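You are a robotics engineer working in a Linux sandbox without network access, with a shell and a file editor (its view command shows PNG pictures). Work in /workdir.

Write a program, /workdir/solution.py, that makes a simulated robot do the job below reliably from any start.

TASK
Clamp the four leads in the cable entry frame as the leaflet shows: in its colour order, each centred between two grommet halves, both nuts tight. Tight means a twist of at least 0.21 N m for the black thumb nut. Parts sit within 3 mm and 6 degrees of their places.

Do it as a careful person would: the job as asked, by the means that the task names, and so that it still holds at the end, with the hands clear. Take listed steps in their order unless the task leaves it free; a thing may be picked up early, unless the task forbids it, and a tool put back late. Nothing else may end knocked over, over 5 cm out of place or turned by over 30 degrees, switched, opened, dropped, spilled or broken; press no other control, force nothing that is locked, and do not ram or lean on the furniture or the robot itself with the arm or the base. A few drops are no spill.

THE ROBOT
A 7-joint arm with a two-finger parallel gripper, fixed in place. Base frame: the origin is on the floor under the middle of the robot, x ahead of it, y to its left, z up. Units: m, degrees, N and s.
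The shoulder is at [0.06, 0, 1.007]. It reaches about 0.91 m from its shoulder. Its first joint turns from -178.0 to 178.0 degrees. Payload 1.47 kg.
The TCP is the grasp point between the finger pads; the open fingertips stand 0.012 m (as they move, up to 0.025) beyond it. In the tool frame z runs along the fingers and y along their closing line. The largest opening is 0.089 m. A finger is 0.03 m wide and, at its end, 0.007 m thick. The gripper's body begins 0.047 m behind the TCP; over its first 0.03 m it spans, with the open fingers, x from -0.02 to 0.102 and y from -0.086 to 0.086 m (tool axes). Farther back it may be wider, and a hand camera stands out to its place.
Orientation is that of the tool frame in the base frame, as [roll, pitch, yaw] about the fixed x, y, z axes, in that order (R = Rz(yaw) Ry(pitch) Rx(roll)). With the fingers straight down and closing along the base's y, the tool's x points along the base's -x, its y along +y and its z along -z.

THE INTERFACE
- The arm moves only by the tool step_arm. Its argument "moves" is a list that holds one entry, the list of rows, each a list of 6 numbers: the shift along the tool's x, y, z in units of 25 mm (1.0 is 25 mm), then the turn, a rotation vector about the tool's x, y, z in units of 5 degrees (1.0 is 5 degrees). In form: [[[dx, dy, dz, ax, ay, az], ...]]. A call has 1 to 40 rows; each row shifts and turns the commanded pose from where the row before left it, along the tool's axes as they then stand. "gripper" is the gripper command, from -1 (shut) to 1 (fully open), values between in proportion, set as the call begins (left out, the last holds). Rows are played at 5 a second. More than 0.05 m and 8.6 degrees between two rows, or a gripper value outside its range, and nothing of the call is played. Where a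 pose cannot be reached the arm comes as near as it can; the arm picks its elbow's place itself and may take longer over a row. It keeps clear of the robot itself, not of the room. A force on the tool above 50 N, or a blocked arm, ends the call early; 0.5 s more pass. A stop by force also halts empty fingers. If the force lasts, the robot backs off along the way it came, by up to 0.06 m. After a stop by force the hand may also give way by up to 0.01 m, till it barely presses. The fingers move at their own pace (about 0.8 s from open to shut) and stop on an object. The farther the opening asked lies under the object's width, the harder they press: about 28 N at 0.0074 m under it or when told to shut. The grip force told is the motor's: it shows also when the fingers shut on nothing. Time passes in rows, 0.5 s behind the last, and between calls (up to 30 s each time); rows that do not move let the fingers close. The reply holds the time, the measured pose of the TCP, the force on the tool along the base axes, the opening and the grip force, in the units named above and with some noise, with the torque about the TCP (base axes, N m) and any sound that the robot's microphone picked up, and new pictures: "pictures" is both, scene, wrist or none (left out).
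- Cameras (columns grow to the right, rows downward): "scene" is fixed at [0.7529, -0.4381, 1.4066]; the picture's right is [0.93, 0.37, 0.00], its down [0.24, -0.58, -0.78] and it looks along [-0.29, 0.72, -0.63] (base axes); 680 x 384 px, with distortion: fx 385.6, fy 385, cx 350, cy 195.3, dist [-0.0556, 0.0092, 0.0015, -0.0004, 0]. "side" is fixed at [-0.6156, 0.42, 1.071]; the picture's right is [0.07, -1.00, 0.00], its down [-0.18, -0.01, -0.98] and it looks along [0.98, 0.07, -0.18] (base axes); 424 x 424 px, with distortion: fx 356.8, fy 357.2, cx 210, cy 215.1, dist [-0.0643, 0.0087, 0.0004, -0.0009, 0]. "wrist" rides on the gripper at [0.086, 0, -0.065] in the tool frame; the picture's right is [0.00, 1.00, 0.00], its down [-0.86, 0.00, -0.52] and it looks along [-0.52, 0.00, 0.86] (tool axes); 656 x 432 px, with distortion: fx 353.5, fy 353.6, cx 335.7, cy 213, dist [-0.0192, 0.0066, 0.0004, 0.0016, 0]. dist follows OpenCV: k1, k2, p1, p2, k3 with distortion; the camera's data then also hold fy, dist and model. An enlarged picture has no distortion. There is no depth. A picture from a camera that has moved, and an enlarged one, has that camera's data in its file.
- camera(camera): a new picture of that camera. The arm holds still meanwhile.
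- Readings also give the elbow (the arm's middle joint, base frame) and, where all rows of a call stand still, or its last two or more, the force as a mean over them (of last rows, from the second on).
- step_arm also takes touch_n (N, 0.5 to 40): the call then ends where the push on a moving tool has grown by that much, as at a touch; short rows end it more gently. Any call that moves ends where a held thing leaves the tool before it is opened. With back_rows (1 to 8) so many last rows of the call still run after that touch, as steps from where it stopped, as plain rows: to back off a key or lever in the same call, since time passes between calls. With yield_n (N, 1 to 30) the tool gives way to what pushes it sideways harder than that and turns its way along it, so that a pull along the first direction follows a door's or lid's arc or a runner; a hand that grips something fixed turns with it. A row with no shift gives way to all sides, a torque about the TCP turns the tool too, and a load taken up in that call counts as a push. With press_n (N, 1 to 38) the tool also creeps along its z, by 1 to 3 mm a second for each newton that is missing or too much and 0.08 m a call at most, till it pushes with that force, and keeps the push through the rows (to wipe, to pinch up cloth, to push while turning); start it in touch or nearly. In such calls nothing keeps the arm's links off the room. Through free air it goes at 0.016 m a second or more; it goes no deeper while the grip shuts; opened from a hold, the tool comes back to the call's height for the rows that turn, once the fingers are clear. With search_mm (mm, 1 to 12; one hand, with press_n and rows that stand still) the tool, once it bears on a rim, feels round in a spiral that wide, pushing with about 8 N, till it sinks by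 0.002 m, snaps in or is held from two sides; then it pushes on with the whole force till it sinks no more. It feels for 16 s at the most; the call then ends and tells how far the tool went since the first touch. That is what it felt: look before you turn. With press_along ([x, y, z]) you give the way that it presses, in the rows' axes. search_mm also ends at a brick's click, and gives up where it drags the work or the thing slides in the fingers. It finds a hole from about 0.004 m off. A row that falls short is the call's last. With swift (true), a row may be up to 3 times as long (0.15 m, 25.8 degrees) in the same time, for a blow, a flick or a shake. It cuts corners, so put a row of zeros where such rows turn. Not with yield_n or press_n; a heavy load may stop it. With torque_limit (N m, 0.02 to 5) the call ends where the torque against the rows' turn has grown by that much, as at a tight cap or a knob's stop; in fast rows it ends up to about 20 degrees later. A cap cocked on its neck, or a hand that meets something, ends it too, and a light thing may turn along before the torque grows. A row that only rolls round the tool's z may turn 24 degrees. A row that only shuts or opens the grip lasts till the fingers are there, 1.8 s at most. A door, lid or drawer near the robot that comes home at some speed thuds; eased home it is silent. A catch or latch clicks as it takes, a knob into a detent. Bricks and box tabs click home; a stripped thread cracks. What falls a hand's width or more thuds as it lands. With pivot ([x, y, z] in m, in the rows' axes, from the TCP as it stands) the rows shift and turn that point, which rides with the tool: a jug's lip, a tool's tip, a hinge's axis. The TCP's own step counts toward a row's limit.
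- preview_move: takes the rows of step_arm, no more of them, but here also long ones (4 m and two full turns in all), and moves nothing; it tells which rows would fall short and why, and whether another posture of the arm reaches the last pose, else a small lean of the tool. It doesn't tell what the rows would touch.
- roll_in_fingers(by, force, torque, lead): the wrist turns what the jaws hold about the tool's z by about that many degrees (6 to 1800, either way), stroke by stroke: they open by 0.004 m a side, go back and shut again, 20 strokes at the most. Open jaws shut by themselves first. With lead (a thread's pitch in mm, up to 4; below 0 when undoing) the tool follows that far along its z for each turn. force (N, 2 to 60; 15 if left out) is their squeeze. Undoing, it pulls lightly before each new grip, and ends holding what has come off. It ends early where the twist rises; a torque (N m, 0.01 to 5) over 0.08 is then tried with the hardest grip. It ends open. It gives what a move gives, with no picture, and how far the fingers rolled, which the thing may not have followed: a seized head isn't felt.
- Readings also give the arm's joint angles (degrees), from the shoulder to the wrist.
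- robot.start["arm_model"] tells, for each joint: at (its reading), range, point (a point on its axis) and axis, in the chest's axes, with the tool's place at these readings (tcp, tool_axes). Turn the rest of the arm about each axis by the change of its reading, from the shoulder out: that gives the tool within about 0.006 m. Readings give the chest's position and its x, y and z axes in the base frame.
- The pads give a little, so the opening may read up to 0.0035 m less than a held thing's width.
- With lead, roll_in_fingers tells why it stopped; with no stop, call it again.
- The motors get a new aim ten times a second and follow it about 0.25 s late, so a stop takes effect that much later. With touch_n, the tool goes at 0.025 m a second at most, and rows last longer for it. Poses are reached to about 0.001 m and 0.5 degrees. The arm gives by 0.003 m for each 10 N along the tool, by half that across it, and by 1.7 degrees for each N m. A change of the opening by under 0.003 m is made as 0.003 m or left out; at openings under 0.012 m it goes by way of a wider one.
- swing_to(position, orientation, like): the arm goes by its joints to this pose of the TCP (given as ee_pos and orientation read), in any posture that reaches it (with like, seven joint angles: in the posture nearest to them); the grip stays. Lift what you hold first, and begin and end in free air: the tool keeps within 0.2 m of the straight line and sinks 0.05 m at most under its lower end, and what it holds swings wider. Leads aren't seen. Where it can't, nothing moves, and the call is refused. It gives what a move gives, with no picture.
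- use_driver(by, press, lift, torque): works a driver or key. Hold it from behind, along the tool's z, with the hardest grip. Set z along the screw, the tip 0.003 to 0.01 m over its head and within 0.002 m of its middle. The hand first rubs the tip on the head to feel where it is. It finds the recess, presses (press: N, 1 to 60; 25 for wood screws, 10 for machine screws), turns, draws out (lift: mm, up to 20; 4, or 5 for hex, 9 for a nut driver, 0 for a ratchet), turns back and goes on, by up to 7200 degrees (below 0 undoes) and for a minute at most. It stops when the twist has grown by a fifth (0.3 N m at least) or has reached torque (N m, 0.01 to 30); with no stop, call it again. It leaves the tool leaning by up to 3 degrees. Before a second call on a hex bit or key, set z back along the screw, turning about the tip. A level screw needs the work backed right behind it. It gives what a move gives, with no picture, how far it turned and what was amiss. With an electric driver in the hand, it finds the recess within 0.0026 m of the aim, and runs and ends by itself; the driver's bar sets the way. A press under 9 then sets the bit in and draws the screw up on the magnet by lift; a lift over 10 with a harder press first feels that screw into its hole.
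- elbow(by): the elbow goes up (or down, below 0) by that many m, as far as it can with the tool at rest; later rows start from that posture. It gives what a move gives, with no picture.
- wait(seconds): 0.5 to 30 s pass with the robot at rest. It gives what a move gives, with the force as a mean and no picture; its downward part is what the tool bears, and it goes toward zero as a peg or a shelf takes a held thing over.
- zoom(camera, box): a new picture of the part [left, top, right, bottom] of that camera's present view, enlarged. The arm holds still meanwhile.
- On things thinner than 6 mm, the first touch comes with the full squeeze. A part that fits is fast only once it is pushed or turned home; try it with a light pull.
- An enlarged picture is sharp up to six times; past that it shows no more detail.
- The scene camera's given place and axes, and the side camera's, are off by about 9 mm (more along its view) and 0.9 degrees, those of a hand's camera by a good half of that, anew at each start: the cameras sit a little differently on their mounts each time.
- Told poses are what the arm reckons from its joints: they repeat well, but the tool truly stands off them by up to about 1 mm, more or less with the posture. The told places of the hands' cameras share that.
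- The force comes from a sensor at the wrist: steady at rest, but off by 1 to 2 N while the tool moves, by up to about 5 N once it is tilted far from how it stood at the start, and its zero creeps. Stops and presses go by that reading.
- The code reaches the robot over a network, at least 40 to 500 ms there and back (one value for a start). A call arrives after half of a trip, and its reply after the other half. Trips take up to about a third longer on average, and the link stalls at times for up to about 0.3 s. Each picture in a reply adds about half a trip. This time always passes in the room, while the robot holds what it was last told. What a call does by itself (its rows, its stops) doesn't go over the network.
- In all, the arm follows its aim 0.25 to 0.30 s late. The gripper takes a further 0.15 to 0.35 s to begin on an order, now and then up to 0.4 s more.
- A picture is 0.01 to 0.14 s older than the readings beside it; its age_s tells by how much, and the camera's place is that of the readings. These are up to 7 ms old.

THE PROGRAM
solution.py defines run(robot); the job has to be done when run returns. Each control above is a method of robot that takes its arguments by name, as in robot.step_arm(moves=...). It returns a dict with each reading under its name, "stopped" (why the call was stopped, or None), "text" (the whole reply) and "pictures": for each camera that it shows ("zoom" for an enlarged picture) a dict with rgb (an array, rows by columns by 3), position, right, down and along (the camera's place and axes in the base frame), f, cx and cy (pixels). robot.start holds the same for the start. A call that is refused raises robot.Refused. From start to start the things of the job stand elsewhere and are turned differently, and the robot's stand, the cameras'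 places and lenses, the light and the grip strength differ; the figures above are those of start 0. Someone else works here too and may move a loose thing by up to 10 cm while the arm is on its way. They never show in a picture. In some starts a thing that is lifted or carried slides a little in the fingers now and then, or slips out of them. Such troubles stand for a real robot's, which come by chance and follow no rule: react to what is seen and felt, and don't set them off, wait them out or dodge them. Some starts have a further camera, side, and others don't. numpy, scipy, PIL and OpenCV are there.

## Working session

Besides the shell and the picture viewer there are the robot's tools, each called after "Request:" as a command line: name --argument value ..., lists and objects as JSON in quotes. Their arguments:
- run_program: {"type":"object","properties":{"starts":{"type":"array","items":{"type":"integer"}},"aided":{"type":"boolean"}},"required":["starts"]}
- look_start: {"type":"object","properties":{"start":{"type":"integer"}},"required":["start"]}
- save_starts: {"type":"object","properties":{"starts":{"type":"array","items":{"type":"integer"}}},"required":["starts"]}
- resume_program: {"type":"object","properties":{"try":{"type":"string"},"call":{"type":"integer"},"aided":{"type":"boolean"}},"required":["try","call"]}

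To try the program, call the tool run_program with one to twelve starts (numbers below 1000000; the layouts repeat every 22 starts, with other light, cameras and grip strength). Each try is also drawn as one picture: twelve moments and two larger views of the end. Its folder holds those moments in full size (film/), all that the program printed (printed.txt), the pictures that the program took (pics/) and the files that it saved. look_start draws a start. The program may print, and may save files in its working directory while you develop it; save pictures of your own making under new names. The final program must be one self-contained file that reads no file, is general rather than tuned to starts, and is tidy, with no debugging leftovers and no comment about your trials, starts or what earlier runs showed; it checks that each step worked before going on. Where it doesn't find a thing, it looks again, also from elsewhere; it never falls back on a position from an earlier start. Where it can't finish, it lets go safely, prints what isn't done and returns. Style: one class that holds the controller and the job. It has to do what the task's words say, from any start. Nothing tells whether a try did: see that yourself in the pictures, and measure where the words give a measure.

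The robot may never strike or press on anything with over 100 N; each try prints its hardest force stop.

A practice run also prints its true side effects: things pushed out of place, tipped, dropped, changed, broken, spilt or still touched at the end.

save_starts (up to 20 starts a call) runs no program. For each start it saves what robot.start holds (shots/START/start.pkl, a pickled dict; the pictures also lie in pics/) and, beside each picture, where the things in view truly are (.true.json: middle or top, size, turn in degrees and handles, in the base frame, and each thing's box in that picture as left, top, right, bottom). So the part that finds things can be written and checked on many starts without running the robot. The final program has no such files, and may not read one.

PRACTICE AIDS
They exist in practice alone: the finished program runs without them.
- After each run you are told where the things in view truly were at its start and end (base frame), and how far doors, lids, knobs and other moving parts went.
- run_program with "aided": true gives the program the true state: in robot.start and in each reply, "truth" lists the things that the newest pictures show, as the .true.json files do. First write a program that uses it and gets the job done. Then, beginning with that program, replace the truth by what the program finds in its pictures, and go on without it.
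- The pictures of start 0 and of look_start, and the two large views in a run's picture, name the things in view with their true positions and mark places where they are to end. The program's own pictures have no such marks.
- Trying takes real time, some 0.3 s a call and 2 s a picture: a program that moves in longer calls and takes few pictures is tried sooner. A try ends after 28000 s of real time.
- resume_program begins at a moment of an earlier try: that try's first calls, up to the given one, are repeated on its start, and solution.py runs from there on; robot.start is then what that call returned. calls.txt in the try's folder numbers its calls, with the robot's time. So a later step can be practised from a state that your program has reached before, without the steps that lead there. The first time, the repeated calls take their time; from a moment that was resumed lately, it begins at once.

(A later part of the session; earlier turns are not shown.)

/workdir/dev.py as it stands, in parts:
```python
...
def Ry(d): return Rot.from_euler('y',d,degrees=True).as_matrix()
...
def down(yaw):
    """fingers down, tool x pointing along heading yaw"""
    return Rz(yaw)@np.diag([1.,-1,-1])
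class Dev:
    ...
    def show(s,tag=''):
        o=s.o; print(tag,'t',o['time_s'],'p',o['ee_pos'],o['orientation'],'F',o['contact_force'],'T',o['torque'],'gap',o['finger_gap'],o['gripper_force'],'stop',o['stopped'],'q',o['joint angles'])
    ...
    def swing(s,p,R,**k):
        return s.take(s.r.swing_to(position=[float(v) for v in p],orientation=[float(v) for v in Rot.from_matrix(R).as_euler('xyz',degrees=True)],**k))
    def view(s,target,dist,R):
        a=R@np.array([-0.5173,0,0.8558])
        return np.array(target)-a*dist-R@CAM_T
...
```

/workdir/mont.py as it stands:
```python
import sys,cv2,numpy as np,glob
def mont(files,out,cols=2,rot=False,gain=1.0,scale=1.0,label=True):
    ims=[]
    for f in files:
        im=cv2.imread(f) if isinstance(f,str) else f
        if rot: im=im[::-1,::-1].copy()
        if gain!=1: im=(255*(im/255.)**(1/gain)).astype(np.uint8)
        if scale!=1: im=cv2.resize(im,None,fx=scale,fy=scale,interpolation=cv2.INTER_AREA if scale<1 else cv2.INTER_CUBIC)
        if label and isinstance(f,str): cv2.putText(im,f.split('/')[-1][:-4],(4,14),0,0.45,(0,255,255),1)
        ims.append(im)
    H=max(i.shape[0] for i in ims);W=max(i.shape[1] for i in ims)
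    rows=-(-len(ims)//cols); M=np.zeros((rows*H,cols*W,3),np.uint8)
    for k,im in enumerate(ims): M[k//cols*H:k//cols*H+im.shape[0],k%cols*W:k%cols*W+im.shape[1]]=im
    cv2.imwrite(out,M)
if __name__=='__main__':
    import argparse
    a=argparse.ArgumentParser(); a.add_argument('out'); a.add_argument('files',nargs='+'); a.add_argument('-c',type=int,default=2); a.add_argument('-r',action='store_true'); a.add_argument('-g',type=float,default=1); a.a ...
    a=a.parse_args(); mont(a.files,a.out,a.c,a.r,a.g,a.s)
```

View /workdir/tmp/a.png

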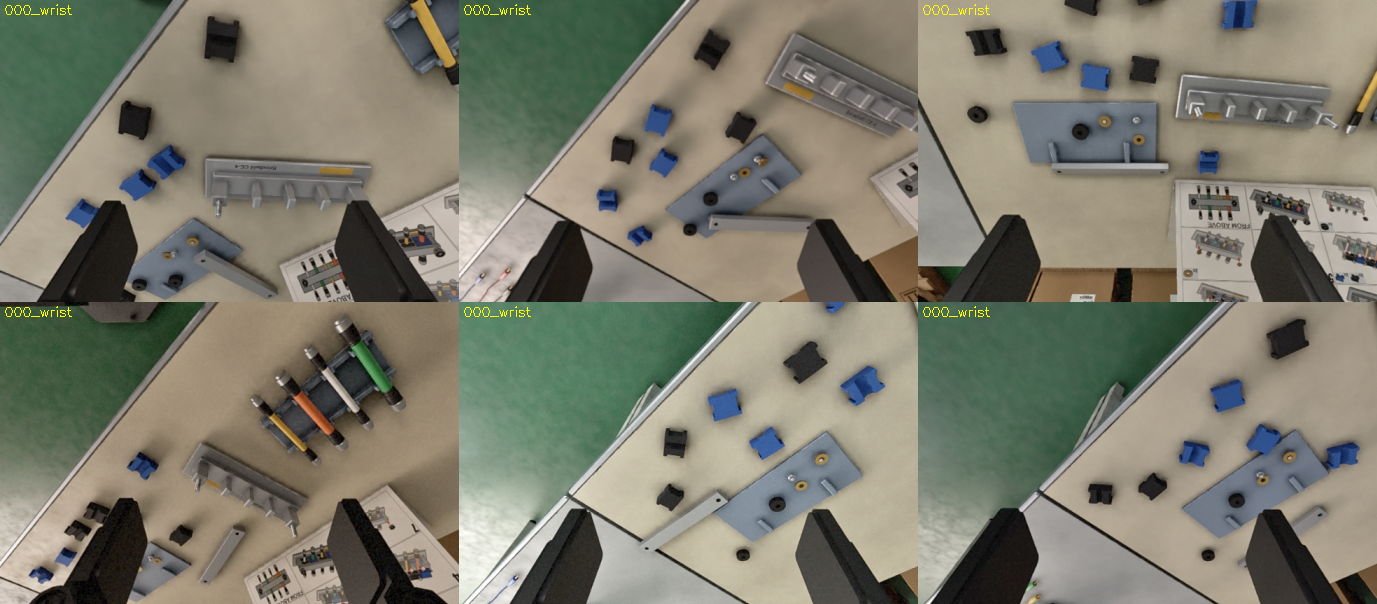

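```bash
cd /workdir; cat > solution.py <<'EOF'
import sys; sys.path.insert(0,'/workdir')
from dev import *
import time
def run(robot):
    d=Dev(robot); out=[]
    F=np.array([0.327,0.493,0.77])
    like=[60,10,0,100,0,70,0]
    t=time.time()
    for yaw,tilt in [(158,0),(120,0),(68,0),(20,0),(-22,0),(-70,0),(-22,20),(68,20),(68,-15),(158,20)]:
        R=down(yaw)@Ry(tilt)
        p=d.view(F,0.28,R)
        like[6]=(55-yaw+180)%360-180
        try: d.swing(p,R,like=like)
        except robot.Refused as e: print('refused',e); continue
        d.show(); print('  cmd err',d.p-p)
        o=robot.zoom(camera='wrist',box=[130,60,530,324]); c=o['pictures']['zoom']
        print('  ',d.R.T@(c['position']-d.p),c['position']-d.p-d.R@[0.086,0,-0.064],d.R.T@c['along'],time.time()-t)
    print(o.keys())
EOF
```

```text
(no output)
```

Request:
run_program --starts '[6]'

```text
start 6: the program ran to its end; ended at 20 s after 19 calls; force stops 0; side effects: none; picture: runs/009_start6/film.png
truly, at the start (base frame, m): cable entry frame middle [0.327, 0.493, 0.782], turned 68.0 degrees; orange sample lead middle [0.131, 0.605, 0.765], turned -45.0 degrees; blue grommet half middle [0.236, 0.324, 0.749], turned 174.0 degrees; blue grommet half middle [0.588, 0.11, 0.749], turned -57.0 degrees; yellow sample lead middle [0.166, 0.569, 0.763], turned -45.0 degrees; black grommet half middle [0.42, 0.144, 0.749], turned -24.0 degrees; black grommet half middle [0.484, 0.021, 0.749], turned -77.0 degrees; green sample lead middle [0.058, 0.779, 0.751], turned -40.0 degrees; blue grommet half middle [0.68, 0.029, 0.749], turned -176.0 degrees; blue grommet half middle [0.441, 0.338, 0.749], turned -67.0 degrees; white sample lead middle [0.095, 0.64, 0.763],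 turned -45.0 degrees; black grommet half middle [0.569, -0.055, 0.749], turned 100.0 degrees; black grommet half middle [0.307, 0.221, 0.749], turned -71.0 degrees; clamp bar middle [0.537, 0.358, 0.756], turned -46.0 degrees; brass washer middle [0.507, 0.281, 0.756], turned -137.0 degrees; brass washer middle [0.548, 0.263, 0.747], turned -141.0 degrees
truly, at the end (base frame, m): cable entry frame middle [0.327, 0.493, 0.782], turned 68.0 degrees; orange sample lead middle [0.131, 0.605, 0.765], turned -45.0 degrees; blue grommet half middle [0.236, 0.324, 0.749], turned 174.0 degrees; blue grommet half middle [0.588, 0.11, 0.749], turned -57.0 degrees; yellow sample lead middle [0.166, 0.569, 0.763], turned -45.0 degrees; black grommet half middle [0.42, 0.144, 0.749], turned -24.0 degrees; black grommet half middle [0.484, 0.021, 0.749], turned -77.0 degrees; green sample lead middle [0.058, 0.779, 0.751], turned -40.0 degrees; blue grommet half middle [0.68, 0.029, 0.749], turned -176.0 degrees; blue grommet half middle [0.441, 0.338, 0.749], turned -67.0 degrees; white sample lead middle [0.095, 0.64, 0.763], turned -45.0 degrees; black grommet half middle [0.569, -0.055, 0.749], turned 100.0 degrees; black grommet half middle [0.307, 0.221, 0.749], turned -71.0 degrees; clamp bar middle [0.537, 0.358, 0.756], turned -46.0 degrees; brass washer middle [0.507, 0.281, 0.756], turned -137.0 degrees; brass washer middle [0.548, 0.263, 0.747], turned -141.0 degrees
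8] F [-0.3, 0.2, 0.0] T [-0.03, -0.07, 0.01] gap 0.0888 0.0 stop None q [65.2, 25.0, 1.4, 87.4, -0.6, 67.5, -53.0]
  cmd err [0.0004 0.0001 0.0002]
   [ 0.0855  0.0007 -0.0635] [ 0.0008 -0.0001 -0.0005] [-0.5168  0.0004  0.8561] 2.764549732208252
 t 5.5 p [0.3488, 0.5472, 0.9446] [-179.9, 0.1, 68.0] F [0.2, 0.2, 0.1] T [-0.06, 0.0, 0.02] gap 0.0888 0.1 stop None q [60.7, 30.7, 2.0, 78.7, -1.0, 70.7, -5.3]
  cmd err [-0.0002 -0.0004 -0.    ]
   [ 0.0869  0.0008 -0.0636] [ 0.001   0.0005 -0.0004] [-0.5176  0.0013  0.8557] 4.263736248016357
 t 7.5 p [0.3826, 0.5133, 0.9444] [-179.9, -0.2, 19.9] F [-0.1, 0.2, -0.1] T [-0.03, -0.03, 0.0] gap 0.0888 0.0 stop None q [58.5, 27.5, -0.8, 83.6, 0.3, 68.7, 37.8]
  cmd err [ 0.0003  0.0002 -0.0002]
   [ 0.087   0.0005 -0.0639] [ 0.0011 -0.0001 -0.0001] [-0.5175  0.0021  0.8558] 5.594001293182373
 t 9.4 p [0.3812, 0.4706, 0.9446] [-179.9, 0.0, -22.1] F [-0.1, -0.1, 0.1] T [-0.01, -0.01, 0.03] gap 0.0888 0.1 stop None q [58.2, 20.1, -3.0, 94.7, 1.2, 65.1, 77.0]
  cmd err [-0.0004 -0.0004 -0.    ]
   [ 0.0874 -0.0003 -0.0642] [ 0.0015 -0.0002  0.0002] [-0.5168 -0.0002  0.8562] 6.862204313278198
 t 11.4 p [0.3473, 0.4372, 0.9443] [-179.9, 0.1, -69.9] F [-0.1, 0.2, -0.2] T [-0.03, -0.02, 0.02] gap 0.0888 0.0 stop None q [63.4, 11.2, -7.2, 107.1, 1.6, 61.7, 125.4]
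  cmd err [ 0.0002 -0.0005 -0.0003]
   [ 0.087  -0.0009 -0.0638] [ 0.0012 -0.0006 -0.0002] [-0.5171  0.0007  0.856 ] 8.458510398864746
 t 13.2 p [0.3227, 0.4946, 0.9548] [179.9, -19.8, -21.7] F [-0.1, -0.3, 0.0] T [0.02, -0.03, 0.04] gap 0.0888 0.0 stop None q [73.6, 18.0, -4.8, 97.8, -20.1, 66.1, 99.3]
  cmd err [-0.0002 -0.0001  0.0006]
   [ 0.0872  0.0002 -0.0633] [ 0.0012 -0.0007 -0.0002] [-0.5169  0.0002  0.8561] 9.733147859573364
 t 16.4 p [0.3252, 0.489, 0.9547] [180.0, -20.2, 68.0] F [0.0, 0.1, -0.3] T [-0.02, -0.01, 0.0] gap 0.0888 0.1 stop None q [58.7, 4.6, 2.2, 120.7, 4.0, 34.7, -10.0]
  cmd err [-0.0001  0.0001  0.0005]
   [ 0.0857  0.0016 -0.0639] [ 0.0013 -0.0008 -0.0002] [-0.5169 -0.0002  0.8562] 11.829387903213501
refused it found no way there; nothing moved
 t 19.6 p [0.3308, 0.4914, 0.954] [179.9, -20.1, 158.2] F [0.0, 0.1, -0.4] T [-0.02, 0.02, 0.02] gap 0.0888 0.0 stop None q [42.3, 22.1, 13.7, 92.0, 15.3, 71.6, -108.5]
  cmd err [-0.0003  0.0001 -0.0002]
   [ 0.0847  0.0002 -0.0642] [ 0.0012 -0.0003 -0.0003] [-0.5179 -0.0005  0.8555] 13.760269165039062
dict_keys(['stopped', 'text', '1.63 times; it has an f, cx and cy of its own', 'pictures'])
```

```bash
cd /workdir; cat runs/009_start6/printed.txt
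```

```text
 t 1.7 p [0.2727, 0.5154, 0.9442] [-179.9, 0.2, 158.0] F [0.1, 0.3, 0.2] T [-0.05, 0.01, 0.01] gap 0.0888 0.0 stop None q [70.9, 17.9, -3.7, 97.8, 1.1, 64.5, -91.1]
  cmd err [ 0.0003  0.0004 -0.0004]
   [ 0.0852 -0.0001 -0.0637] [ 0.0007 -0.0004 -0.0003] [-0.5173 -0.0012  0.8558] 1.5181162357330322
 t 3.5 p [0.298, 0.5441, 0.9448] [-180.0, 0.0, 119.8] F [-0.3, 0.2, 0.0] T [-0.03, -0.07, 0.01] gap 0.0888 0.0 stop None q [65.2, 25.0, 1.4, 87.4, -0.6, 67.5, -53.0]
  cmd err [0.0004 0.0001 0.0002]
   [ 0.0855  0.0007 -0.0635] [ 0.0008 -0.0001 -0.0005] [-0.5168  0.0004  0.8561] 2.764549732208252
 t 5.5 p [0.3488, 0.5472, 0.9446] [-179.9, 0.1, 68.0] F [0.2, 0.2, 0.1] T [-0.06, 0.0, 0.02] gap 0.0888 0.1 stop None q [60.7, 30.7, 2.0, 78.7, -1.0, 70.7, -5.3]
  cmd err [-0.0002 -0.0004 -0.    ]
   [ 0.0869  0.0008 -0.0636] [ 0.001   0.0005 -0.0004] [-0.5176  0.0013  0.8557] 4.263736248016357
 t 7.5 p [0.3826, 0.5133, 0.9444] [-179.9, -0.2, 19.9] F [-0.1, 0.2, -0.1] T [-0.03, -0.03, 0.0] gap 0.0888 0.0 stop None q [58.5, 27.5, -0.8, 83.6, 0.3, 68.7, 37.8]
  cmd err [ 0.0003  0.0002 -0.0002]
   [ 0.087   0.0005 -0.0639] [ 0.0011 -0.0001 -0.0001] [-0.5175  0.0021  0.8558] 5.594001293182373
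 t 9.4 p [0.3812, 0.4706, 0.9446] [-179.9, 0.0, -22.1] F [-0.1, -0.1, 0.1] T [-0.01, -0.01, 0.03] gap 0.0888 0.1 stop None q [58.2, 20.1, -3.0, 94.7, 1.2, 65.1, 77.0]
  cmd err [-0.0004 -0.0004 -0.    ]
   [ 0.0874 -0.0003 -0.0642] [ 0.0015 -0.0002  0.0002] [-0.5168 -0.0002  0.8562] 6.862204313278198
 t 11.4 p [0.3473, 0.4372, 0.9443] [-179.9, 0.1, -69.9] F [-0.1, 0.2, -0.2] T [-0.03, -0.02, 0.02] gap 0.0888 0.0 stop None q [63.4, 11.2, -7.2, 107.1, 1.6, 61.7, 125.4]
  cmd err [ 0.0002 -0.0005 -0.0003]
   [ 0.087  -0.0009 -0.0638] [ 0.0012 -0.0006 -0.0002] [-0.5171  0.0007  0.856 ] 8.458510398864746
 t 13.2 p [0.3227, 0.4946, 0.9548] [179.9, -19.8, -21.7] F [-0.1, -0.3, 0.0] T [0.02, -0.03, 0.04] gap 0.0888 0.0 stop None q [73.6, 18.0, -4.8, 97.8, -20.1, 66.1, 99.3]
  cmd err [-0.0002 -0.0001  0.0006]
   [ 0.0872  0.0002 -0.0633] [ 0.0012 -0.0007 -0.0002] [-0.5169  0.0002  0.8561] 9.733147859573364
 t 16.4 p [0.3252, 0.489, 0.9547] [180.0, -20.2, 68.0] F [0.0, 0.1, -0.3] T [-0.02, -0.01, 0.0] gap 0.0888 0.1 stop None q [58.7, 4.6, 2.2, 120.7, 4.0, 34.7, -10.0]
  cmd err [-0.0001  0.0001  0.0005]
   [ 0.0857  0.0016 -0.0639] [ 0.0013 -0.0008 -0.0002] [-0.5169 -0.0002  0.8562] 11.829387903213501
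refused it found no way there; nothing moved
 t 19.6 p [0.3308, 0.4914, 0.954] [179.9, -20.1, 158.2] F [0.0, 0.1, -0.4] T [-0.02, 0.02, 0.02] gap 0.0888 0.0 stop None q [42.3, 22.1, 13.7, 92.0, 15.3, 71.6, -108.5]
  cmd err [-0.0003  0.0001 -0.0002]
   [ 0.0847  0.0002 -0.0642] [ 0.0012 -0.0003 -0.0003] [-0.5179 -0.0005  0.8555] 13.760269165039062
dict_keys(['stopped', 'text', '1.63 times; it has an f, cx and cy of its own', 'pictures'])
```

```bash
mkdir -p /workdir/src; cd /workdir; cat > src/geo.py <<'EOF'
import itertools
from types import SimpleNamespace as Record

import cv2
import numpy as np
from scipy.spatial import ConvexHull
from scipy.spatial.transform import Rotation

MM = 0.001
X, Y, Z = np.eye(3)


# ---------------------------------------------------------------- poses

def unit(v):
    return v / np.maximum(np.linalg.norm(v, axis=-1, keepdims=True), 1e-12)


def spin(axis, degrees):
    return Rotation.from_rotvec(np.radians(degrees) * unit(np.asarray(axis, float))).as_matrix()


def pose(at=(0, 0, 0), axes=np.eye(3)):
    T = np.eye(4)
    T[:3, :3], T[:3, 3] = axes, at
    return T


def turned(axis, degrees):
    return pose(axes=spin(axis, degrees))


def inverse(T):
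    return pose(-T[:3, :3].T @ T[:3, 3], T[:3, :3].T)


def carry(T, points):
    return np.asarray(points) @ T[:3, :3].T + T[:3, 3]


def nudged(T, d):
    """T shifted by d[:3] and turned by d[3:] (radians) about its origin, along the outer axes."""
    return pose(T[:3, 3] + d[:3], Rotation.from_rotvec(d[3:]).as_matrix() @ T[:3, :3])


def offset(A, B):
    """The nudge that takes pose A to pose B."""
    return np.r_[B[:3, 3] - A[:3, 3], Rotation.from_matrix(B[:3, :3] @ A[:3, :3].T).as_rotvec()]


def apart(A, B):
    """Distance (m) and angle (degrees) between two poses."""
    d = offset(A, B)
    return np.linalg.norm(d[:3]), np.degrees(np.linalg.norm(d[3:]))


def angle(a, b):
    return np.degrees(np.arccos(np.clip(unit(a) @ unit(b), -1, 1)))


def heading(v):
    return np.degrees(np.arctan2(v[1], v[0]))


# ---------------------------------------------------------------- shapes

def solid(corners, smooth=0.0):
    """A convex body from its corners (mm). Edges flatter than `smooth` degrees show only in outline."""
    corners = np.asarray(corners, float) * MM
    hull = ConvexHull(corners)
    planes = hull.equations
    edges = []
    for i, others in enumerate(hull.neighbors):
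        for k, j in enumerate(others):
            bend = planes[i, :3] @ planes[j, :3]
            if j > i and bend < 0.99999:
                a, b = corners[np.delete(hull.simplices[i], k)]
                edges.append(np.r_[a, b, planes[i, :3], planes[j, :3], bend > np.cos(np.radians(smooth))])
    _, first = np.unique(np.round(planes, 6), axis=0, return_index=True)
    return Record(corners=corners, planes=planes[first], edges=np.array(edges))


def block(low, high, bevel=0.0):
    """A box (mm) with bevelled edges."""
    middle, half = np.add(low, high) / 2, np.subtract(high, low) / 2
    signs = np.array(list(itertools.product((-1, 1), repeat=3)))
    return solid([middle + s * (half - bevel * (1 - keep)) for s in signs for keep in np.eye(3)])


def lathe(profile, at=(0, 0, 0), axes=np.eye(3), sides=36):
    """A convex body of revolution about z from (radius, z) pairs (mm)."""
    a = np.linspace(0, 2 * np.pi, sides, endpoint=False)
    rings = [np.c_[r * np.cos(a), r * np.sin(a), np.full(sides, z)] for r, z in profile]
    return solid(np.vstack(rings) @ np.transpose(axes) + at, smooth=360 / sides + 2)


def drawn(points, face, closed=True):
    """The edges of a line (mm) that lies on a face with the given normal."""
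    a = np.asarray(points, float) * MM
    b = np.roll(a, -1, axis=0)
    edges = np.c_[a, b, np.tile(face, (len(a), 2)), np.zeros(len(a))]
    return edges if closed else edges[:-1]


def circle(radius, at, sides=24):
    a = np.linspace(0, 2 * np.pi, sides, endpoint=False)
    return np.c_[radius * np.cos(a), radius * np.sin(a), np.zeros(sides)] + at


def shape(solids, lines=(), own_edges=True):
    edges = [s.edges for s in solids] if own_edges else []
    return Record(solids=solids, edges=np.vstack(edges + list(lines)),
                  corners=np.vstack([s.corners for s in solids]))


def hidden(points, eye, bodies, margin=-0.15 * MM):
    """Which points are hidden from the eye by the bodies, given as (shape, pose)."""
    out = np.zeros(len(points), bool)
    for form, T in bodies:
        back = inverse(T)
        p, e = carry(back, points), carry(back, eye)
        ray = unit(p - e)
        for s in form.solids:
            middle = (s.corners.min(0) + s.corners.max(0)) / 2
            reach = np.linalg.norm(s.corners - middle, axis=1).max() + abs(margin)
            near = np.flatnonzero(~out & (np.linalg.norm(np.cross(ray, middle - e), axis=1) < reach))
            at_point = p[near] @ s.planes[:, :3].T + s.planes[:, 3] - margin
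            at_eye = s.planes[:, :3] @ e + s.planes[:, 3] - margin
            with np.errstate(divide="ignore", invalid="ignore"):
                t = at_point / (at_point - at_eye)
            enter = np.where(at_point > 0, np.where(at_eye > 0, 2, t), 0).max(1, initial=0)
            leave = np.where((at_point <= 0) & (at_eye > 0), t, 1).min(1, initial=1)
            out[near] = enter < leave
    return out


# ---------------------------------------------------------------- pictures

def project(view, points):
    p = carry(inverse(view.pose), points)
    return view.f * p[..., :2] / np.maximum(p[..., 2:], 1e-3) + view.centre


def rays(view, pixels):
    p = (np.asarray(pixels, float) - view.centre) / view.f
    return np.concatenate([p, np.ones_like(p[..., :1])], -1) @ view.pose[:3, :3].T


def on_level(view, pixels, z):
    """Where the lines of sight through the pixels meet the height z."""
    eye, d = view.pose[:3, 3], rays(view, pixels)
    return eye + d * (z - eye[2]) / np.minimum(d[..., 2:], -1e-3)


def inside(view, pixels, border=0):
    size = np.array(view.image.shape[1::-1])
    return np.all((pixels >= border) & (pixels <= size - 1 - border), axis=-1)


def sample(image, pixels):
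    p = np.asarray(pixels, np.float32)
    if not p.size:
        return np.zeros(p.shape[:-1] + image.shape[2:], image.dtype)
    flat = p.reshape(len(p), -1, 2)
    values = cv2.remap(image, flat, None, cv2.INTER_LINEAR, borderMode=cv2.BORDER_REPLICATE)
    return values.reshape(p.shape[:-1] + image.shape[2:])


def edge_points(view, form, T, covers=(), spacing=5.0):
    """Points on the edges of a shape that the view should show, with the edges' normals in the picture."""
    eye = carry(inverse(T), view.pose[:3, 3])
    e = form.edges
    sight = unit(eye - (e[:, 0:3] + e[:, 3:6]) / 2)
    first, second = np.sum(sight * e[:, 6:9], 1), np.sum(sight * e[:, 9:12], 1)
    outline = (first > 0) != (second > 0)
    index = np.flatnonzero(outline | (first > 0) & (e[:, 12] == 0))
    a, b = project(view, carry(T, e[index, 0:3])), project(view, carry(T, e[index, 3:6]))
    length = np.minimum(np.linalg.norm(b - a, axis=1), 3000)
    ends = np.cumsum(length)
    stations = np.arange(spacing / 2, length.sum(), spacing)
    k = np.searchsorted(ends, stations)
    part = 1 - (ends[k] - stations) / length[k]
    index = index[k]
    local = e[index, 0:3] + part[:, None] * (e[index, 3:6] - e[index, 0:3])
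    world = carry(T, local)
    pixel = project(view, world)
    keep = inside(view, pixel, 4)
    keep[keep] = ~hidden(world[keep], view.pose[:3, 3], [(form, T)])
    keep[keep] = ~hidden(world[keep], view.pose[:3, 3], covers, 0.5 * MM)
    normal = unit(b - a)[k] @ [[0, 1], [-1, 0]]
    return Record(local=local[keep], pixel=pixel[keep], normal=normal[keep], outline=outline[index][keep],
                  edge=index[keep], part=part[keep])


def edge_profiles(view, marks, reach):
    """The picture's contrast across each edge point, from -reach to reach pixels."""
    across = np.arange(-reach - 1, reach + 2)[None, :, None] * marks.normal[:, None]
    along = marks.normal[:, None] @ [[0, 1], [-1, 0]]
    strips = sum(sample(view.image, marks.pixel[:, None] + across + t * along) for t in (-2, -1, 0, 1, 2)) / 5
    return np.linalg.norm(strips[:, 2:] - strips[:, :-2], axis=2)


def edge_peaks(profiles, floor):
    """Sub-pixel places and weights of the contrast peaks along each profile."""
    left, mid, right = profiles[:, :-2], profiles[:, 1:-1], profiles[:, 2:]
    peak = (mid > left) & (mid >= right) & (mid > floor)
    peak &= mid > 0.35 * cv2.dilate(profiles, np.ones((1, 7), np.uint8))[:, 1:-1]
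    shift = 0.5 * (left - right) / np.minimum(left - 2 * mid + right, -1e-6)
    place = np.arange(mid.shape[1]) - (mid.shape[1] - 1) / 2 + np.clip(shift, -0.5, 0.5)
    return place, peak * mid / (mid + 3 * floor)


def pixel_rates(view, world, normal, origin):
    """How far edge points move along their normals for a nudge of their body about the origin."""
    p = carry(inverse(view.pose), world)
    g = np.c_[normal, -np.sum(normal * p[:, :2], 1) / p[:, 2]] * view.f / p[:, 2:]
    g = g @ view.pose[:3, :3].T
    return np.c_[g, np.cross(world - origin, g)]


def match(place, weight, moved, blur):
    """Soft choice among each point's peaks: how far the chosen peak lies off, and how sure the choice is."""
    gap = place - moved[:, None]
    w = weight * np.exp(-0.5 * (gap / blur) ** 2)
    total = w.sum(1)
    return (w * gap).sum(1) / np.maximum(total, 1e-9), total / (total + 0.25)
EOF
cat > dv.py <<'EOF'
import sys,json,glob,os,pickle
sys.path.insert(0,'/workdir/src')
from geo import *
np.set_printoptions(precision=4,suppress=True,linewidth=170)
def mkview(c,rgb=None):
    rgb=c['rgb'] if rgb is None else rgb
    A=np.c_[c['right'],c['down'],c['along']]; A=Rotation.from_matrix(A).as_matrix()
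    im=np.sqrt(rgb.astype(np.float32)+4)*16
    return Record(rgb=rgb,image=cv2.GaussianBlur(im,(0,0),0.7),pose=pose(c['position'],A),told=pose(c['position'],A),f=c['f'],centre=np.array([c['cx'],c['cy']])+PIX,floor=4.0)
PIX=-0.5
def load(f):
    c=json.load(open(f.replace('.png','.json'))); return mkview(c,cv2.imread(f)[...,::-1].copy())
def overlay(v,bodies,covers=(),s=1,gain=1.4,spacing=4):
    im=(255*(v.rgb[...,::-1]/255.)**(1/gain)).astype(np.uint8); im=cv2.resize(im,None,fx=s,fy=s,interpolation=cv2.INTER_CUBIC)
    for form,T in bodies:
        m=edge_points(v,form,T,covers,spacing)
        for p in m.pixel:
            x,y=np.round((p+0.5)*s-0.5).astype(int); im[y,x]=(0,0,255)
            if s>1 or 1: im[min(y+0,im.shape[0]-1),min(x+1,im.shape[1]-1)]=(0,0,255)
    return im
EOF
cat > t_frame.py <<'EOF'
from dv import *
from mont import mont
from scipy.optimize import least_squares
vs=[load(f) for f in sorted(glob.glob('runs/008_start6/pics/*zoom.png'))[:12]]
# hand-picked points, triangulated in the frame's nominal axes
F=pose([0.327,0.493,0.74],spin(Z,68))
def tri(obs):
    r=least_squares(lambda p:np.concatenate([project(vs[i],carry(F,p*MM))-np.array(u) for i,u in obs]),[0,0,0]); return r.x.round(1),np.abs(r.fun).max().round(1)
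def o(i,x,y): return (i,(x-656*(i%3),y-437*(i//3)))
print('stud L',tri([o(1,718,232),o(4,735,823),o(10,843,1460)]))
print('stud R',tri([o(2,1879,222),o(5,1873,816)]))
print('label',tri([o(1,875,383),o(4,897,744),o(10,763,1436)]))
print('label2',tri([o(1,1099,381),o(4,1114,742),o(10,885,1653)]))
print('div top',tri([o(1,1038,188),o(4,1042,697),o(7,1043,1176)]))
print('div top',tri([o(1,1078,270),o(4,1087,762),o(7,1095,1222)]))
print('rail',tri([o(1,795,157),o(4,780,571),o(7,770,1008)]))
print('base',tri([o(1,760,71),o(4,722,461),o(7,694,898)]))
EOF
python3 t_frame.py
```

```text
stud L (array([-102.8,   -1.8,   84.1]), np.float64(1.7))
stud R (array([99.3, -0.7, 83.3]), np.float64(3.9))
label (array([-98.6, -36.3,  10.4]), np.float64(3.1))
label2 (array([-48.9, -36.3,   9.3]), np.float64(2.7))
div top (array([-53.7,   5.9,  55.5]), np.float64(2.2))
div top (array([-46.1,  -9.7,  55.4]), np.float64(3.0))
rail (array([-113.4,   13.3,   18.4]), np.float64(2.2))
base (array([-125.4,   33.1,    6.7]), np.float64(2.5))
```

```bash
cd /workdir; cat >> dv.py <<'EOF'
from scipy.spatial import cKDTree
def bundle(vs,make,P,T,free,dof=(0,1,2,5),mount=None,fitmount=True,blurs=(10,7,5,4,3,2,1.5,1.2,1,1),shift_sd=0.3*MM,groups=None,dims_from=3,covers=None,verbose=True):
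    """fit named dims, pose, camera mount and a shift per picture group"""
    mount=np.eye(4) if mount is None else mount; P=dict(P)
    groups=groups or list(range(len(vs))); G=max(groups)+1; sh=np.zeros((G,3)); nf=len(free)
    for it,blur in enumerate(blurs):
        form=make(P); mid=(form.edges[:,:3]+form.edges[:,3:6])/2; D=[]
        for k in free:
            f2=make({**P,k:P[k]+0.01}); e=f2.edges; j=cKDTree((e[:,:3]+e[:,3:6])/2).query(mid)[1]; e=e[j,:6].copy()
            fl=np.linalg.norm(e[:,:3]-form.edges[:,:3],axis=1)>np.linalg.norm(e[:,3:]-form.edges[:,:3],axis=1); e[fl]=np.c_[e[fl,3:],e[fl,:3]]
            D.append((e-form.edges[:,:6])/0.01)
        N=12+nf+3*G; H=np.zeros((N,N)); g=np.zeros(N); st=[]
        for v,gi in zip(vs,groups):
            v.pose=v.told@mount; v.pose[:3,3]+=sh[gi]
            m=edge_points(v,form,T,covers(v) if covers else ())
            if len(m.local)<5: continue
            pl,w=edge_peaks(edge_profiles(v,m,int(3*blur)+2),v.floor); r,s=match(pl,w,np.zeros(len(pl)),blur)
            W=carry(T,m.local); J=np.zeros((len(r),N)); a=pixel_rates(v,W,m.normal,T[:3,3]); J[:,:6]=a
            c=-pixel_rates(v,W,m.normal,v.pose[:3,3]); R=v.told[:3,:3]; J[:,6:9]=c[:,:3]@R; J[:,9:12]=c[:,3:]@R
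            for i,d in enumerate(D):
                d=d[m.edge]; J[:,12+i]=np.sum(a[:,:3]*((d[:,:3]*(1-m.part[:,None])+d[:,3:]*m.part[:,None])@T[:3,:3].T),1)
            J[:,12+nf+3*gi:15+nf+3*gi]=c[:,:3]
            s=s/max(blur,1)**2/20; H+=J.T@(J*s[:,None]); g+=J.T@(s*r); st.append((np.mean(s>0.3/max(blur,1)**2/20),np.sqrt(np.sum(s*r*r)/s.sum())))
        pr=np.r_[[1e2 if i in dof else 1e16 for i in range(6)],np.array([1/0.02**2]*3+[1/0.05**2]*3) if fitmount else [1e16]*6,[1 if it>=dims_from else 1e9]*nf,[1/shift_sd**2]*(3*G)]
        g[12+nf:]-=sh.ravel()/shift_sd**2
        d=np.linalg.solve(H+np.diag(pr),g)*1.3
        T=nudged(T,d[:6]); mount=nudged(mount,d[6:12]); sh+=d[12+nf:].reshape(G,3)
        for i,k in enumerate(free): P[k]+=d[12+i]
    if verbose:
        print('fit',np.array(st).round(2).tolist()); print('T',T[:3,3],heading(T[:3,0]),'mount',offset(np.eye(4),mount)*[1e3,1e3,1e3,57.3,57.3,57.3]); print({k:round(float(P[k]),2) for k in free}); print('shifts',(sh*1e3).round(2).tolist())
    return P,T,mount
EOF
cat > t_frame.py <<'EOF'
from dv import *
from mont import mont
vs=[load(f) for f in sorted(glob.glob('runs/008_start6/pics/*zoom.png'))[:12]]
def make(p):
    s=[block((-125,-38,0),(125,38,p['bz']),p['bb']),block((-p['rx'],-p['ry'],p['bz']-3),(p['rx'],p['ry'],p['rz']),p['rb'])]
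    for x in (-p['pitch'],0,p['pitch']): s.append(block((x-p['dx'],-p['dy'],p['rz']-4),(x+p['dx'],p['dy'],p['dz']),p['db']))
    for g in (-1,1):
        a,b=sorted((g*p['e0'],g*p['e1'])); s.append(block((a,-p['ey'],p['rz']-4),(b,p['ey'],p['ez']),p['eb']))
        s.append(lathe([(p['sr'],p['ez']-1),(p['sr'],p['sz']-p['sb']),(p['st'],p['sz'])],(g*p['sx'],0,0)))
    z=p['lz']
    return shape(s,[drawn([(p['l0'],p['l2'],z),(p['l1'],p['l2'],z),(p['l1'],p['l3'],z),(p['l0'],p['l3'],z)],Z)])
P=dict(bz=6,bb=1.5,rx=112,ry=17,rz=16,rb=1,pitch=48,dx=6,dy=10,dz=52,db=2,e0=90,e1=113,ey=10,ez=52,eb=2,sr=4,sz=83,sb=2,st=2.7,sx=101,l0=-97,l1=-47,l2=-34,l3=-22,lz=6.3)
F=pose([0.327,0.493,0.74],spin(Z,68))
groups=[i//3 for i in range(12)]
P,T,M=bundle(vs,make,P,F,list(P),groups=groups,blurs=(14,12,10,10,8,8,6,6,5,5,4,4,3,3,3,3,2,2,2,1.5,1.5,1.2,1,1),dims_from=8)
pickle.dump((P,T,M),open('tmp/frame.pk','wb'))
mont([overlay(vs[i],[(make(P),T)]) for i in (1,5,7,10)],'tmp/a.png')
EOF
python3 t_frame.py
```

```text
fit [[0.88, 0.5], [0.95, 0.46], [0.96, 0.55], [0.9, 0.5], [0.94, 0.36], [0.95, 0.31], [0.94, 0.42], [0.91, 0.31], [0.92, 0.31], [0.9, 0.41], [0.96, 0.53], [0.94, 0.48]]
T [0.3279 0.4922 0.74  ] 68.39672802208192 mount [-0.3642  2.3449  2.4319  0.651   0.324  -0.0926]
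{'bz': 6.94, 'bb': 2.02, 'rx': 111.02, 'ry': 15.59, 'rz': 17.51, 'rb': -0.42, 'pitch': 47.99, 'dx': 6.01, 'dy': 10.02, 'dz': 54.31, 'db': 2.0, 'e0': 89.97, 'e1': 112.01, 'ey': 10.01, 'ez': 54.3, 'eb': 2.01, 'sr': 3.97, 'sz': 82.26, 'sb': 2.34, 'st': 3.01, 'sx': 101.01, 'l0': -97.08, 'l1': -47.18, 'l2': -34.01, 'l3': -22.11, 'lz': 7.19}
shifts [[0.34, 0.52, 0.29], [-0.23, -0.28, -0.06], [-0.05, -0.56, -0.53], [-0.07, 0.31, 0.3]]
```

View /workdir/tmp/a.png

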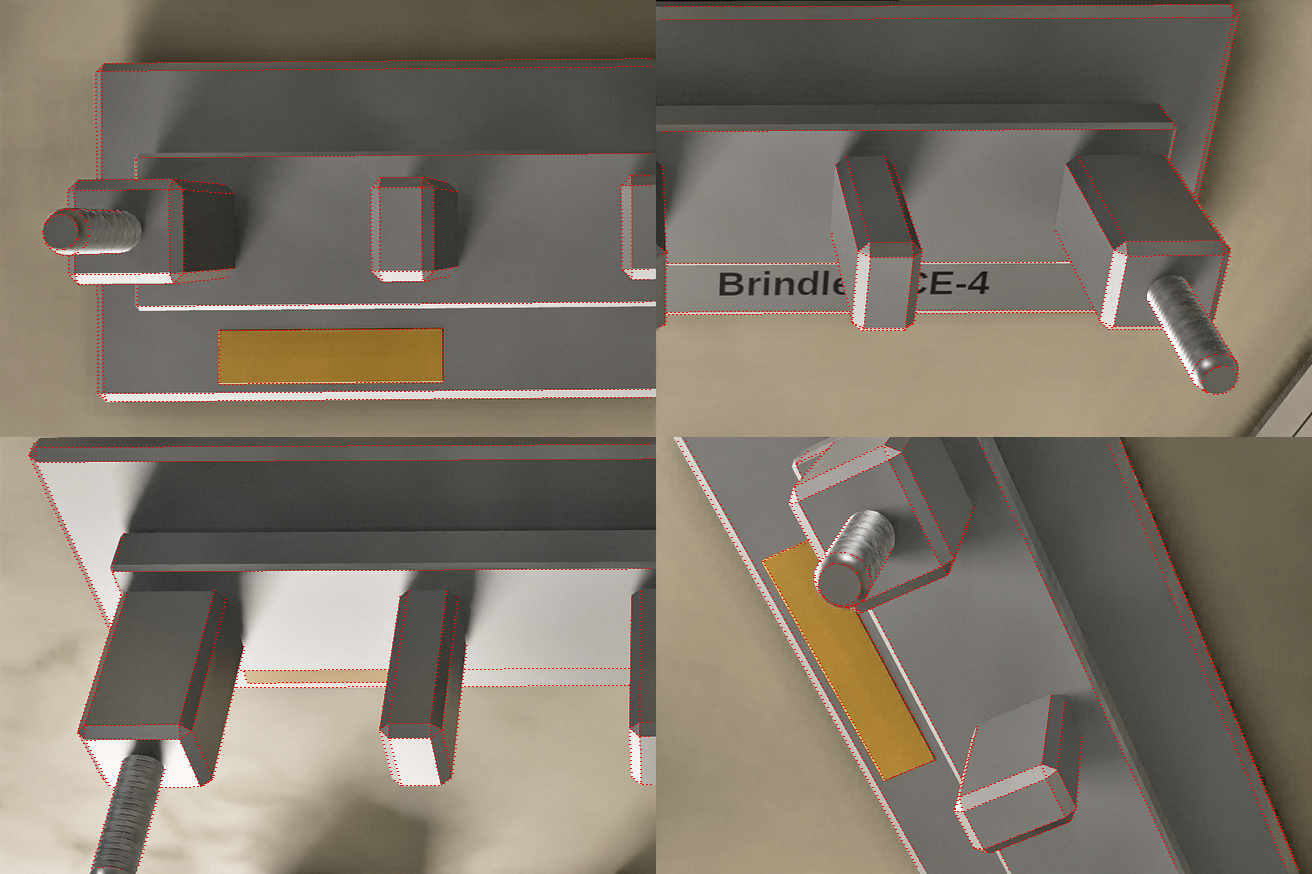

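```bash
cd /workdir; cat >> t_frame.py <<'EOF'
EOF
python3 - <<'EOF'
import re
s=open('/workdir/t_frame.py').read()
s=s[:s.index('P=dict')]
s+='''
P,T,M=pickle.load(open('tmp/frame.pk','rb'))
P.update(bz=8.7,bb=2,rx=112,ry=16,rz=19.7,rb=1,dz=56,ez=56,sz=84,lz=8.9,sb=2,st=3); T[2,3]-=0.0017
free=[k for k in P if k!='ez']
P,T,M=bundle(vs,make,P,T,free,dof=(0,1,2,5),mount=M,groups=[i//3 for i in range(12)],blurs=(3,3,3,2,2,2,1.5,1.5,1.2,1,1,1,1,1),dims_from=3)
pickle.dump((P,T,M),open('tmp/frame2.pk','wb'))
mont([overlay(vs[i],[(make(P),T)],s=3)[a:a+500,b:b+650] for i,a,b in ((1,800,250),(7,0,0),(7,800,150),(5,0,1300))],'tmp/a.png')
'''
open('/workdir/t_frame2.py','w').write(s)
EOF
python3 t_frame2.py
```

```text
fit [[0.86, 0.49], [0.95, 0.47], [0.96, 0.54], [0.89, 0.58], [0.94, 0.34], [0.95, 0.31], [0.86, 0.58], [0.92, 0.31], [0.93, 0.3], [0.9, 0.43], [0.95, 0.56], [0.95, 0.52]]
T [0.328  0.4922 0.7384] 68.41015567982916 mount [-0.4248  2.427   2.3539  0.6633  0.3374 -0.1024]
{'bz': 8.57, 'bb': 2.02, 'rx': 111.31, 'ry': 15.65, 'rz': 19.18, 'rb': -0.37, 'pitch': 48.0, 'dx': 6.01, 'dy': 10.02, 'dz': 55.96, 'db': 2.0, 'e0': 89.98, 'e1': 112.03, 'ey': 10.03, 'eb': 2.02, 'sr': 3.97, 'sz': 83.93, 'sb': 2.36, 'st': 3.03, 'sx': 101.03, 'l0': -97.09, 'l1': -47.18, 'l2': -34.02, 'l3': -22.1, 'lz': 8.81}
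shifts [[0.34, 0.52, 0.28], [-0.23, -0.28, -0.06], [-0.05, -0.56, -0.53], [-0.07, 0.31, 0.32]]
```

View /workdir/tmp/a.png

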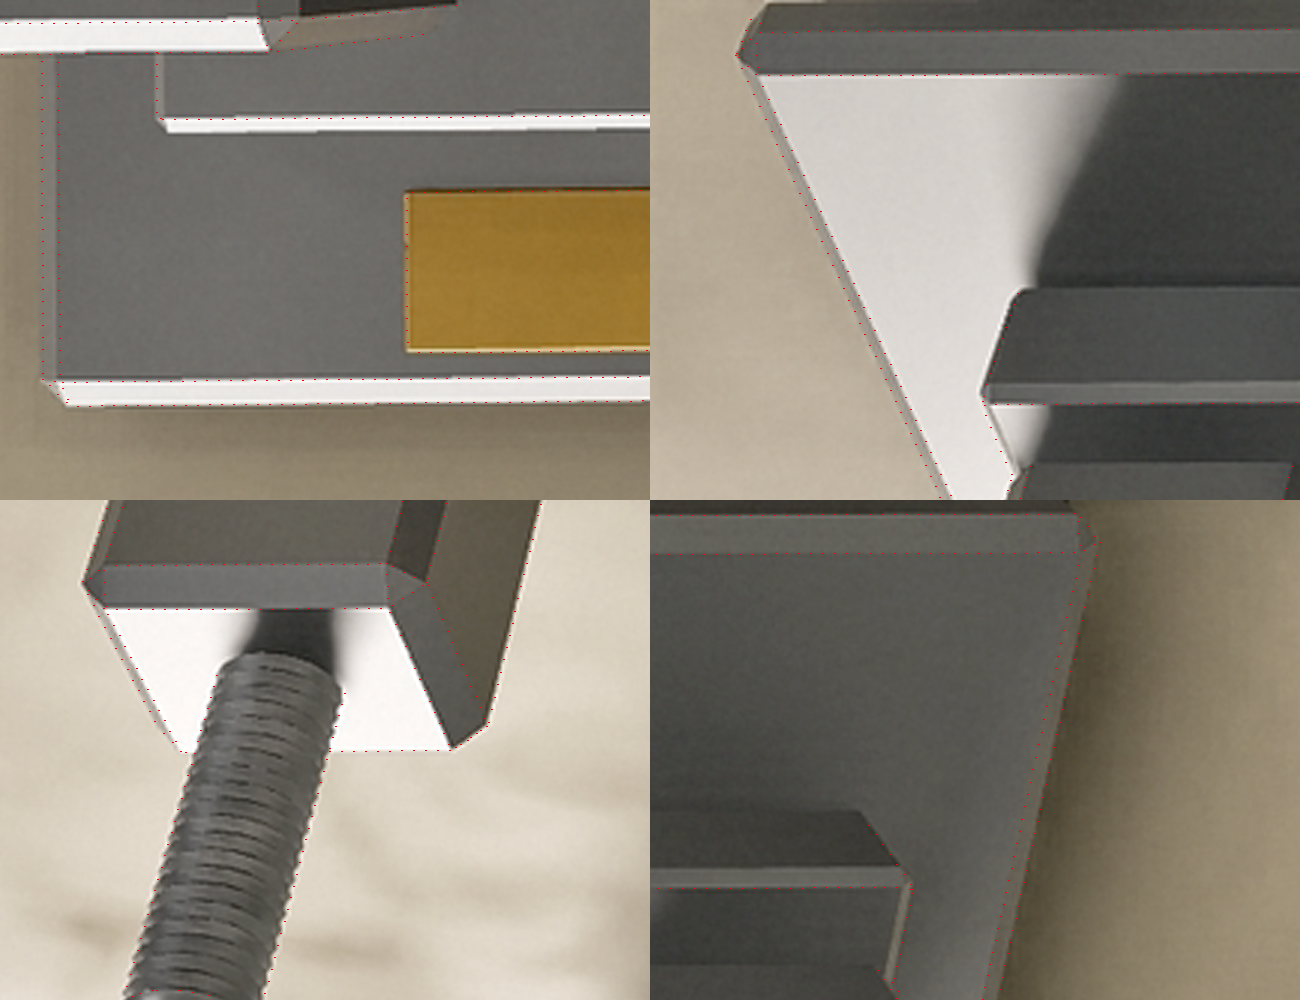

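```bash
cd /workdir; cat > t_parts.py <<'EOF'
exec(open('t_frame.py').read().split('P=dict')[0])
P,T,M=pickle.load(open('tmp/frame2.pk','rb'))
P.update(rx=112,ry=17,rz=19,rb=1.1)
P,T,M=bundle(vs,make,P,T,['rx','ry','rz','rb','bz','lz'],dof=(0,1,2,5),mount=M,groups=[i//3 for i in range(12)],blurs=(2,2,2,1.5,1.5,1.2,1,1,1,1,1),dims_from=3)
al={os.path.basename(f)[:3]:load(f) for f in sorted(glob.glob('runs/008_start6/pics/*zoom.png'))}
out=[]
def half(p):
    s=[block((-p['x'],-p['y'],-9),(p['x'],p['y'],9),p['b'])]
    for a in (-1,1):
        for b in (-1,1):
            x=sorted((a*(p['x']-1),a*p['ex'])); y=sorted((b*p['iy'],b*p['y'])); s.append(block((x[0],y[0],-9),(x[1],y[1],9),p['eb']))
    return shape(s,[drawn([(g*p['g'],-16,9),(g*p['g'],16,9)],Z,False) for g in (-1,1)] if p['g'] else [])
bl=(25,20,15,10,8,6,5,4,3,3,2,2,1.5,1.5,1,1,1)
v=[al['020'],al['023']]
Q,G,_=bundle(v,half,dict(x=17.5,y=17,b=.4,ex=21.5,iy=11,eb=.6,g=8),pose([0.236,0.324,0.749],spin(Z,174)),['x','y','ex','iy','g','eb'],dof=(0,1,2,5),mount=M,fitmount=False,blurs=bl,dims_from=6)
out+=[overlay(u,[(half(Q),G)]) for u in v]
v=[al['025'],al['027']]
Q,G,_=bundle(v,half,dict(x=17.5,y=17,b=.4,ex=21.5,iy=11,eb=.6,g=0),pose([0.307,0.221,0.749],spin(Z,-71)),['x','y','ex','iy','eb'],dof=(0,1,2,5),mount=M,fitmount=False,blurs=bl,dims_from=6)
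out+=[overlay(u,[(half(Q),G)],gain=2) for u in v]
def ring(p): return shape([lathe([(p['r'],-p['h']),(p['r'],0)])],[drawn(circle(p['i'],(0,0,0)),Z)])
v=[al['031'],al['035']]
Q,G,_=bundle(v,ring,dict(r=10.5,h=2.4,i=4.2),pose([0.548,0.263,0.748]),['r','h','i'],dof=(0,1,2),mount=M,fitmount=False,blurs=bl,dims_from=6)
out+=[overlay(v[1],[(ring(Q),G)])]
v=[al['032'],al['036']]
for u in v: u.pose=u.told@M
c=on_level(v[0],[93,1022-874],0.758)
Q,G,_=bundle(v,ring,dict(r=14,h=12,i=4.2),pose(c),['r','h','i'],dof=(0,1,2),mount=M,fitmount=False,blurs=bl[3:],dims_from=3)
out+=[overlay(v[1],[(ring(Q),G)],gain=2)]
mont(out,'tmp/a.png',3)
# lead profiles
u=al['040']; u.pose=u.told@M
g=u.rgb.astype(float)
L=pose([0.131,0.605,0.765],spin(Z,-45))
ys,xs=np.mgrid[-100:100:0.2,-70:70:0.2]
im=sample(u.rgb,project(u,carry(L,np.stack([ys*0+xs,ys,0*xs],-1)*MM)))
im=cv2.rotate(im,cv2.ROTATE_90_CLOCKWISE)
for k in range(0,1000,50): cv2.line(im,(k,0),(k,10+10*(k%250==0)),(255,0,0))
cv2.imwrite('tmp/b.png',(255*(im[...,::-1]/255)**.7).astype(np.uint8))
EOF
python3 t_parts.py
```

```text
fit [[0.88, 0.49], [0.94, 0.46], [0.96, 0.51], [0.89, 0.57], [0.95, 0.33], [0.96, 0.31], [0.82, 0.58], [0.92, 0.31], [0.93, 0.31], [0.92, 0.42], [0.96, 0.55], [0.96, 0.5]]
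T [0.328  0.4922 0.7383] 68.39656541780256 mount [-0.3967  2.4051  2.3646  0.6599  0.3309 -0.0908]
{'rx': 112.0, 'ry': 17.03, 'rz': 19.56, 'rb': 1.02, 'bz': 8.57, 'lz': 8.81}
shifts [[0.34, 0.53, 0.28], [-0.23, -0.28, -0.06], [-0.05, -0.56, -0.53], [-0.07, 0.31, 0.32]]
fit [[0.86, 0.46], [0.86, 0.56]]
T [0.2367 0.3225 0.7467] 174.49603789303444 mount [-0.3967  2.4051  2.3646  0.6599  0.3309 -0.0908]
{'x': 17.63, 'y': 17.03, 'ex': 21.54, 'iy': 10.59, 'g': 8.37, 'eb': 0.61}
shifts [[-0.05, 0.17, 0.04], [0.05, -0.17, -0.04]]
fit [[0.81, 0.47], [0.79, 0.49]]
T [0.3078 0.2201 0.747 ] -71.21012874486047 mount [-0.3967  2.4051  2.3646  0.6599  0.3309 -0.0908]
{'x': 17.62, 'y': 17.03, 'ex': 21.53, 'iy': 10.57, 'eb': 0.61}
shifts [[-0.16, 0.4, 0.01], [0.16, -0.4, -0.01]]
fit [[1.0, 0.41], [0.99, 0.42]]
T [0.5477 0.2631 0.7465] -4.552569905178188e-15 mount [-0.3967  2.4051  2.3646  0.6599  0.3309 -0.0908]
{'r': 10.45, 'h': 2.46, 'i': 4.3}
shifts [[-0.56, 0.48, -0.04], [0.56, -0.48, 0.04]]
fit [[0.53, 1.08], [0.71, 1.01]]
T [0.6237 0.1537 0.7576] -1.8229071668197244e-14 mount [-0.3967  2.4051  2.3646  0.6599  0.3309 -0.0908]
{'r': 14.53, 'h': 9.97, 'i': 3.84}
shifts [[-0.12, 0.15, -0.11], [0.12, -0.15, 0.11]]
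```

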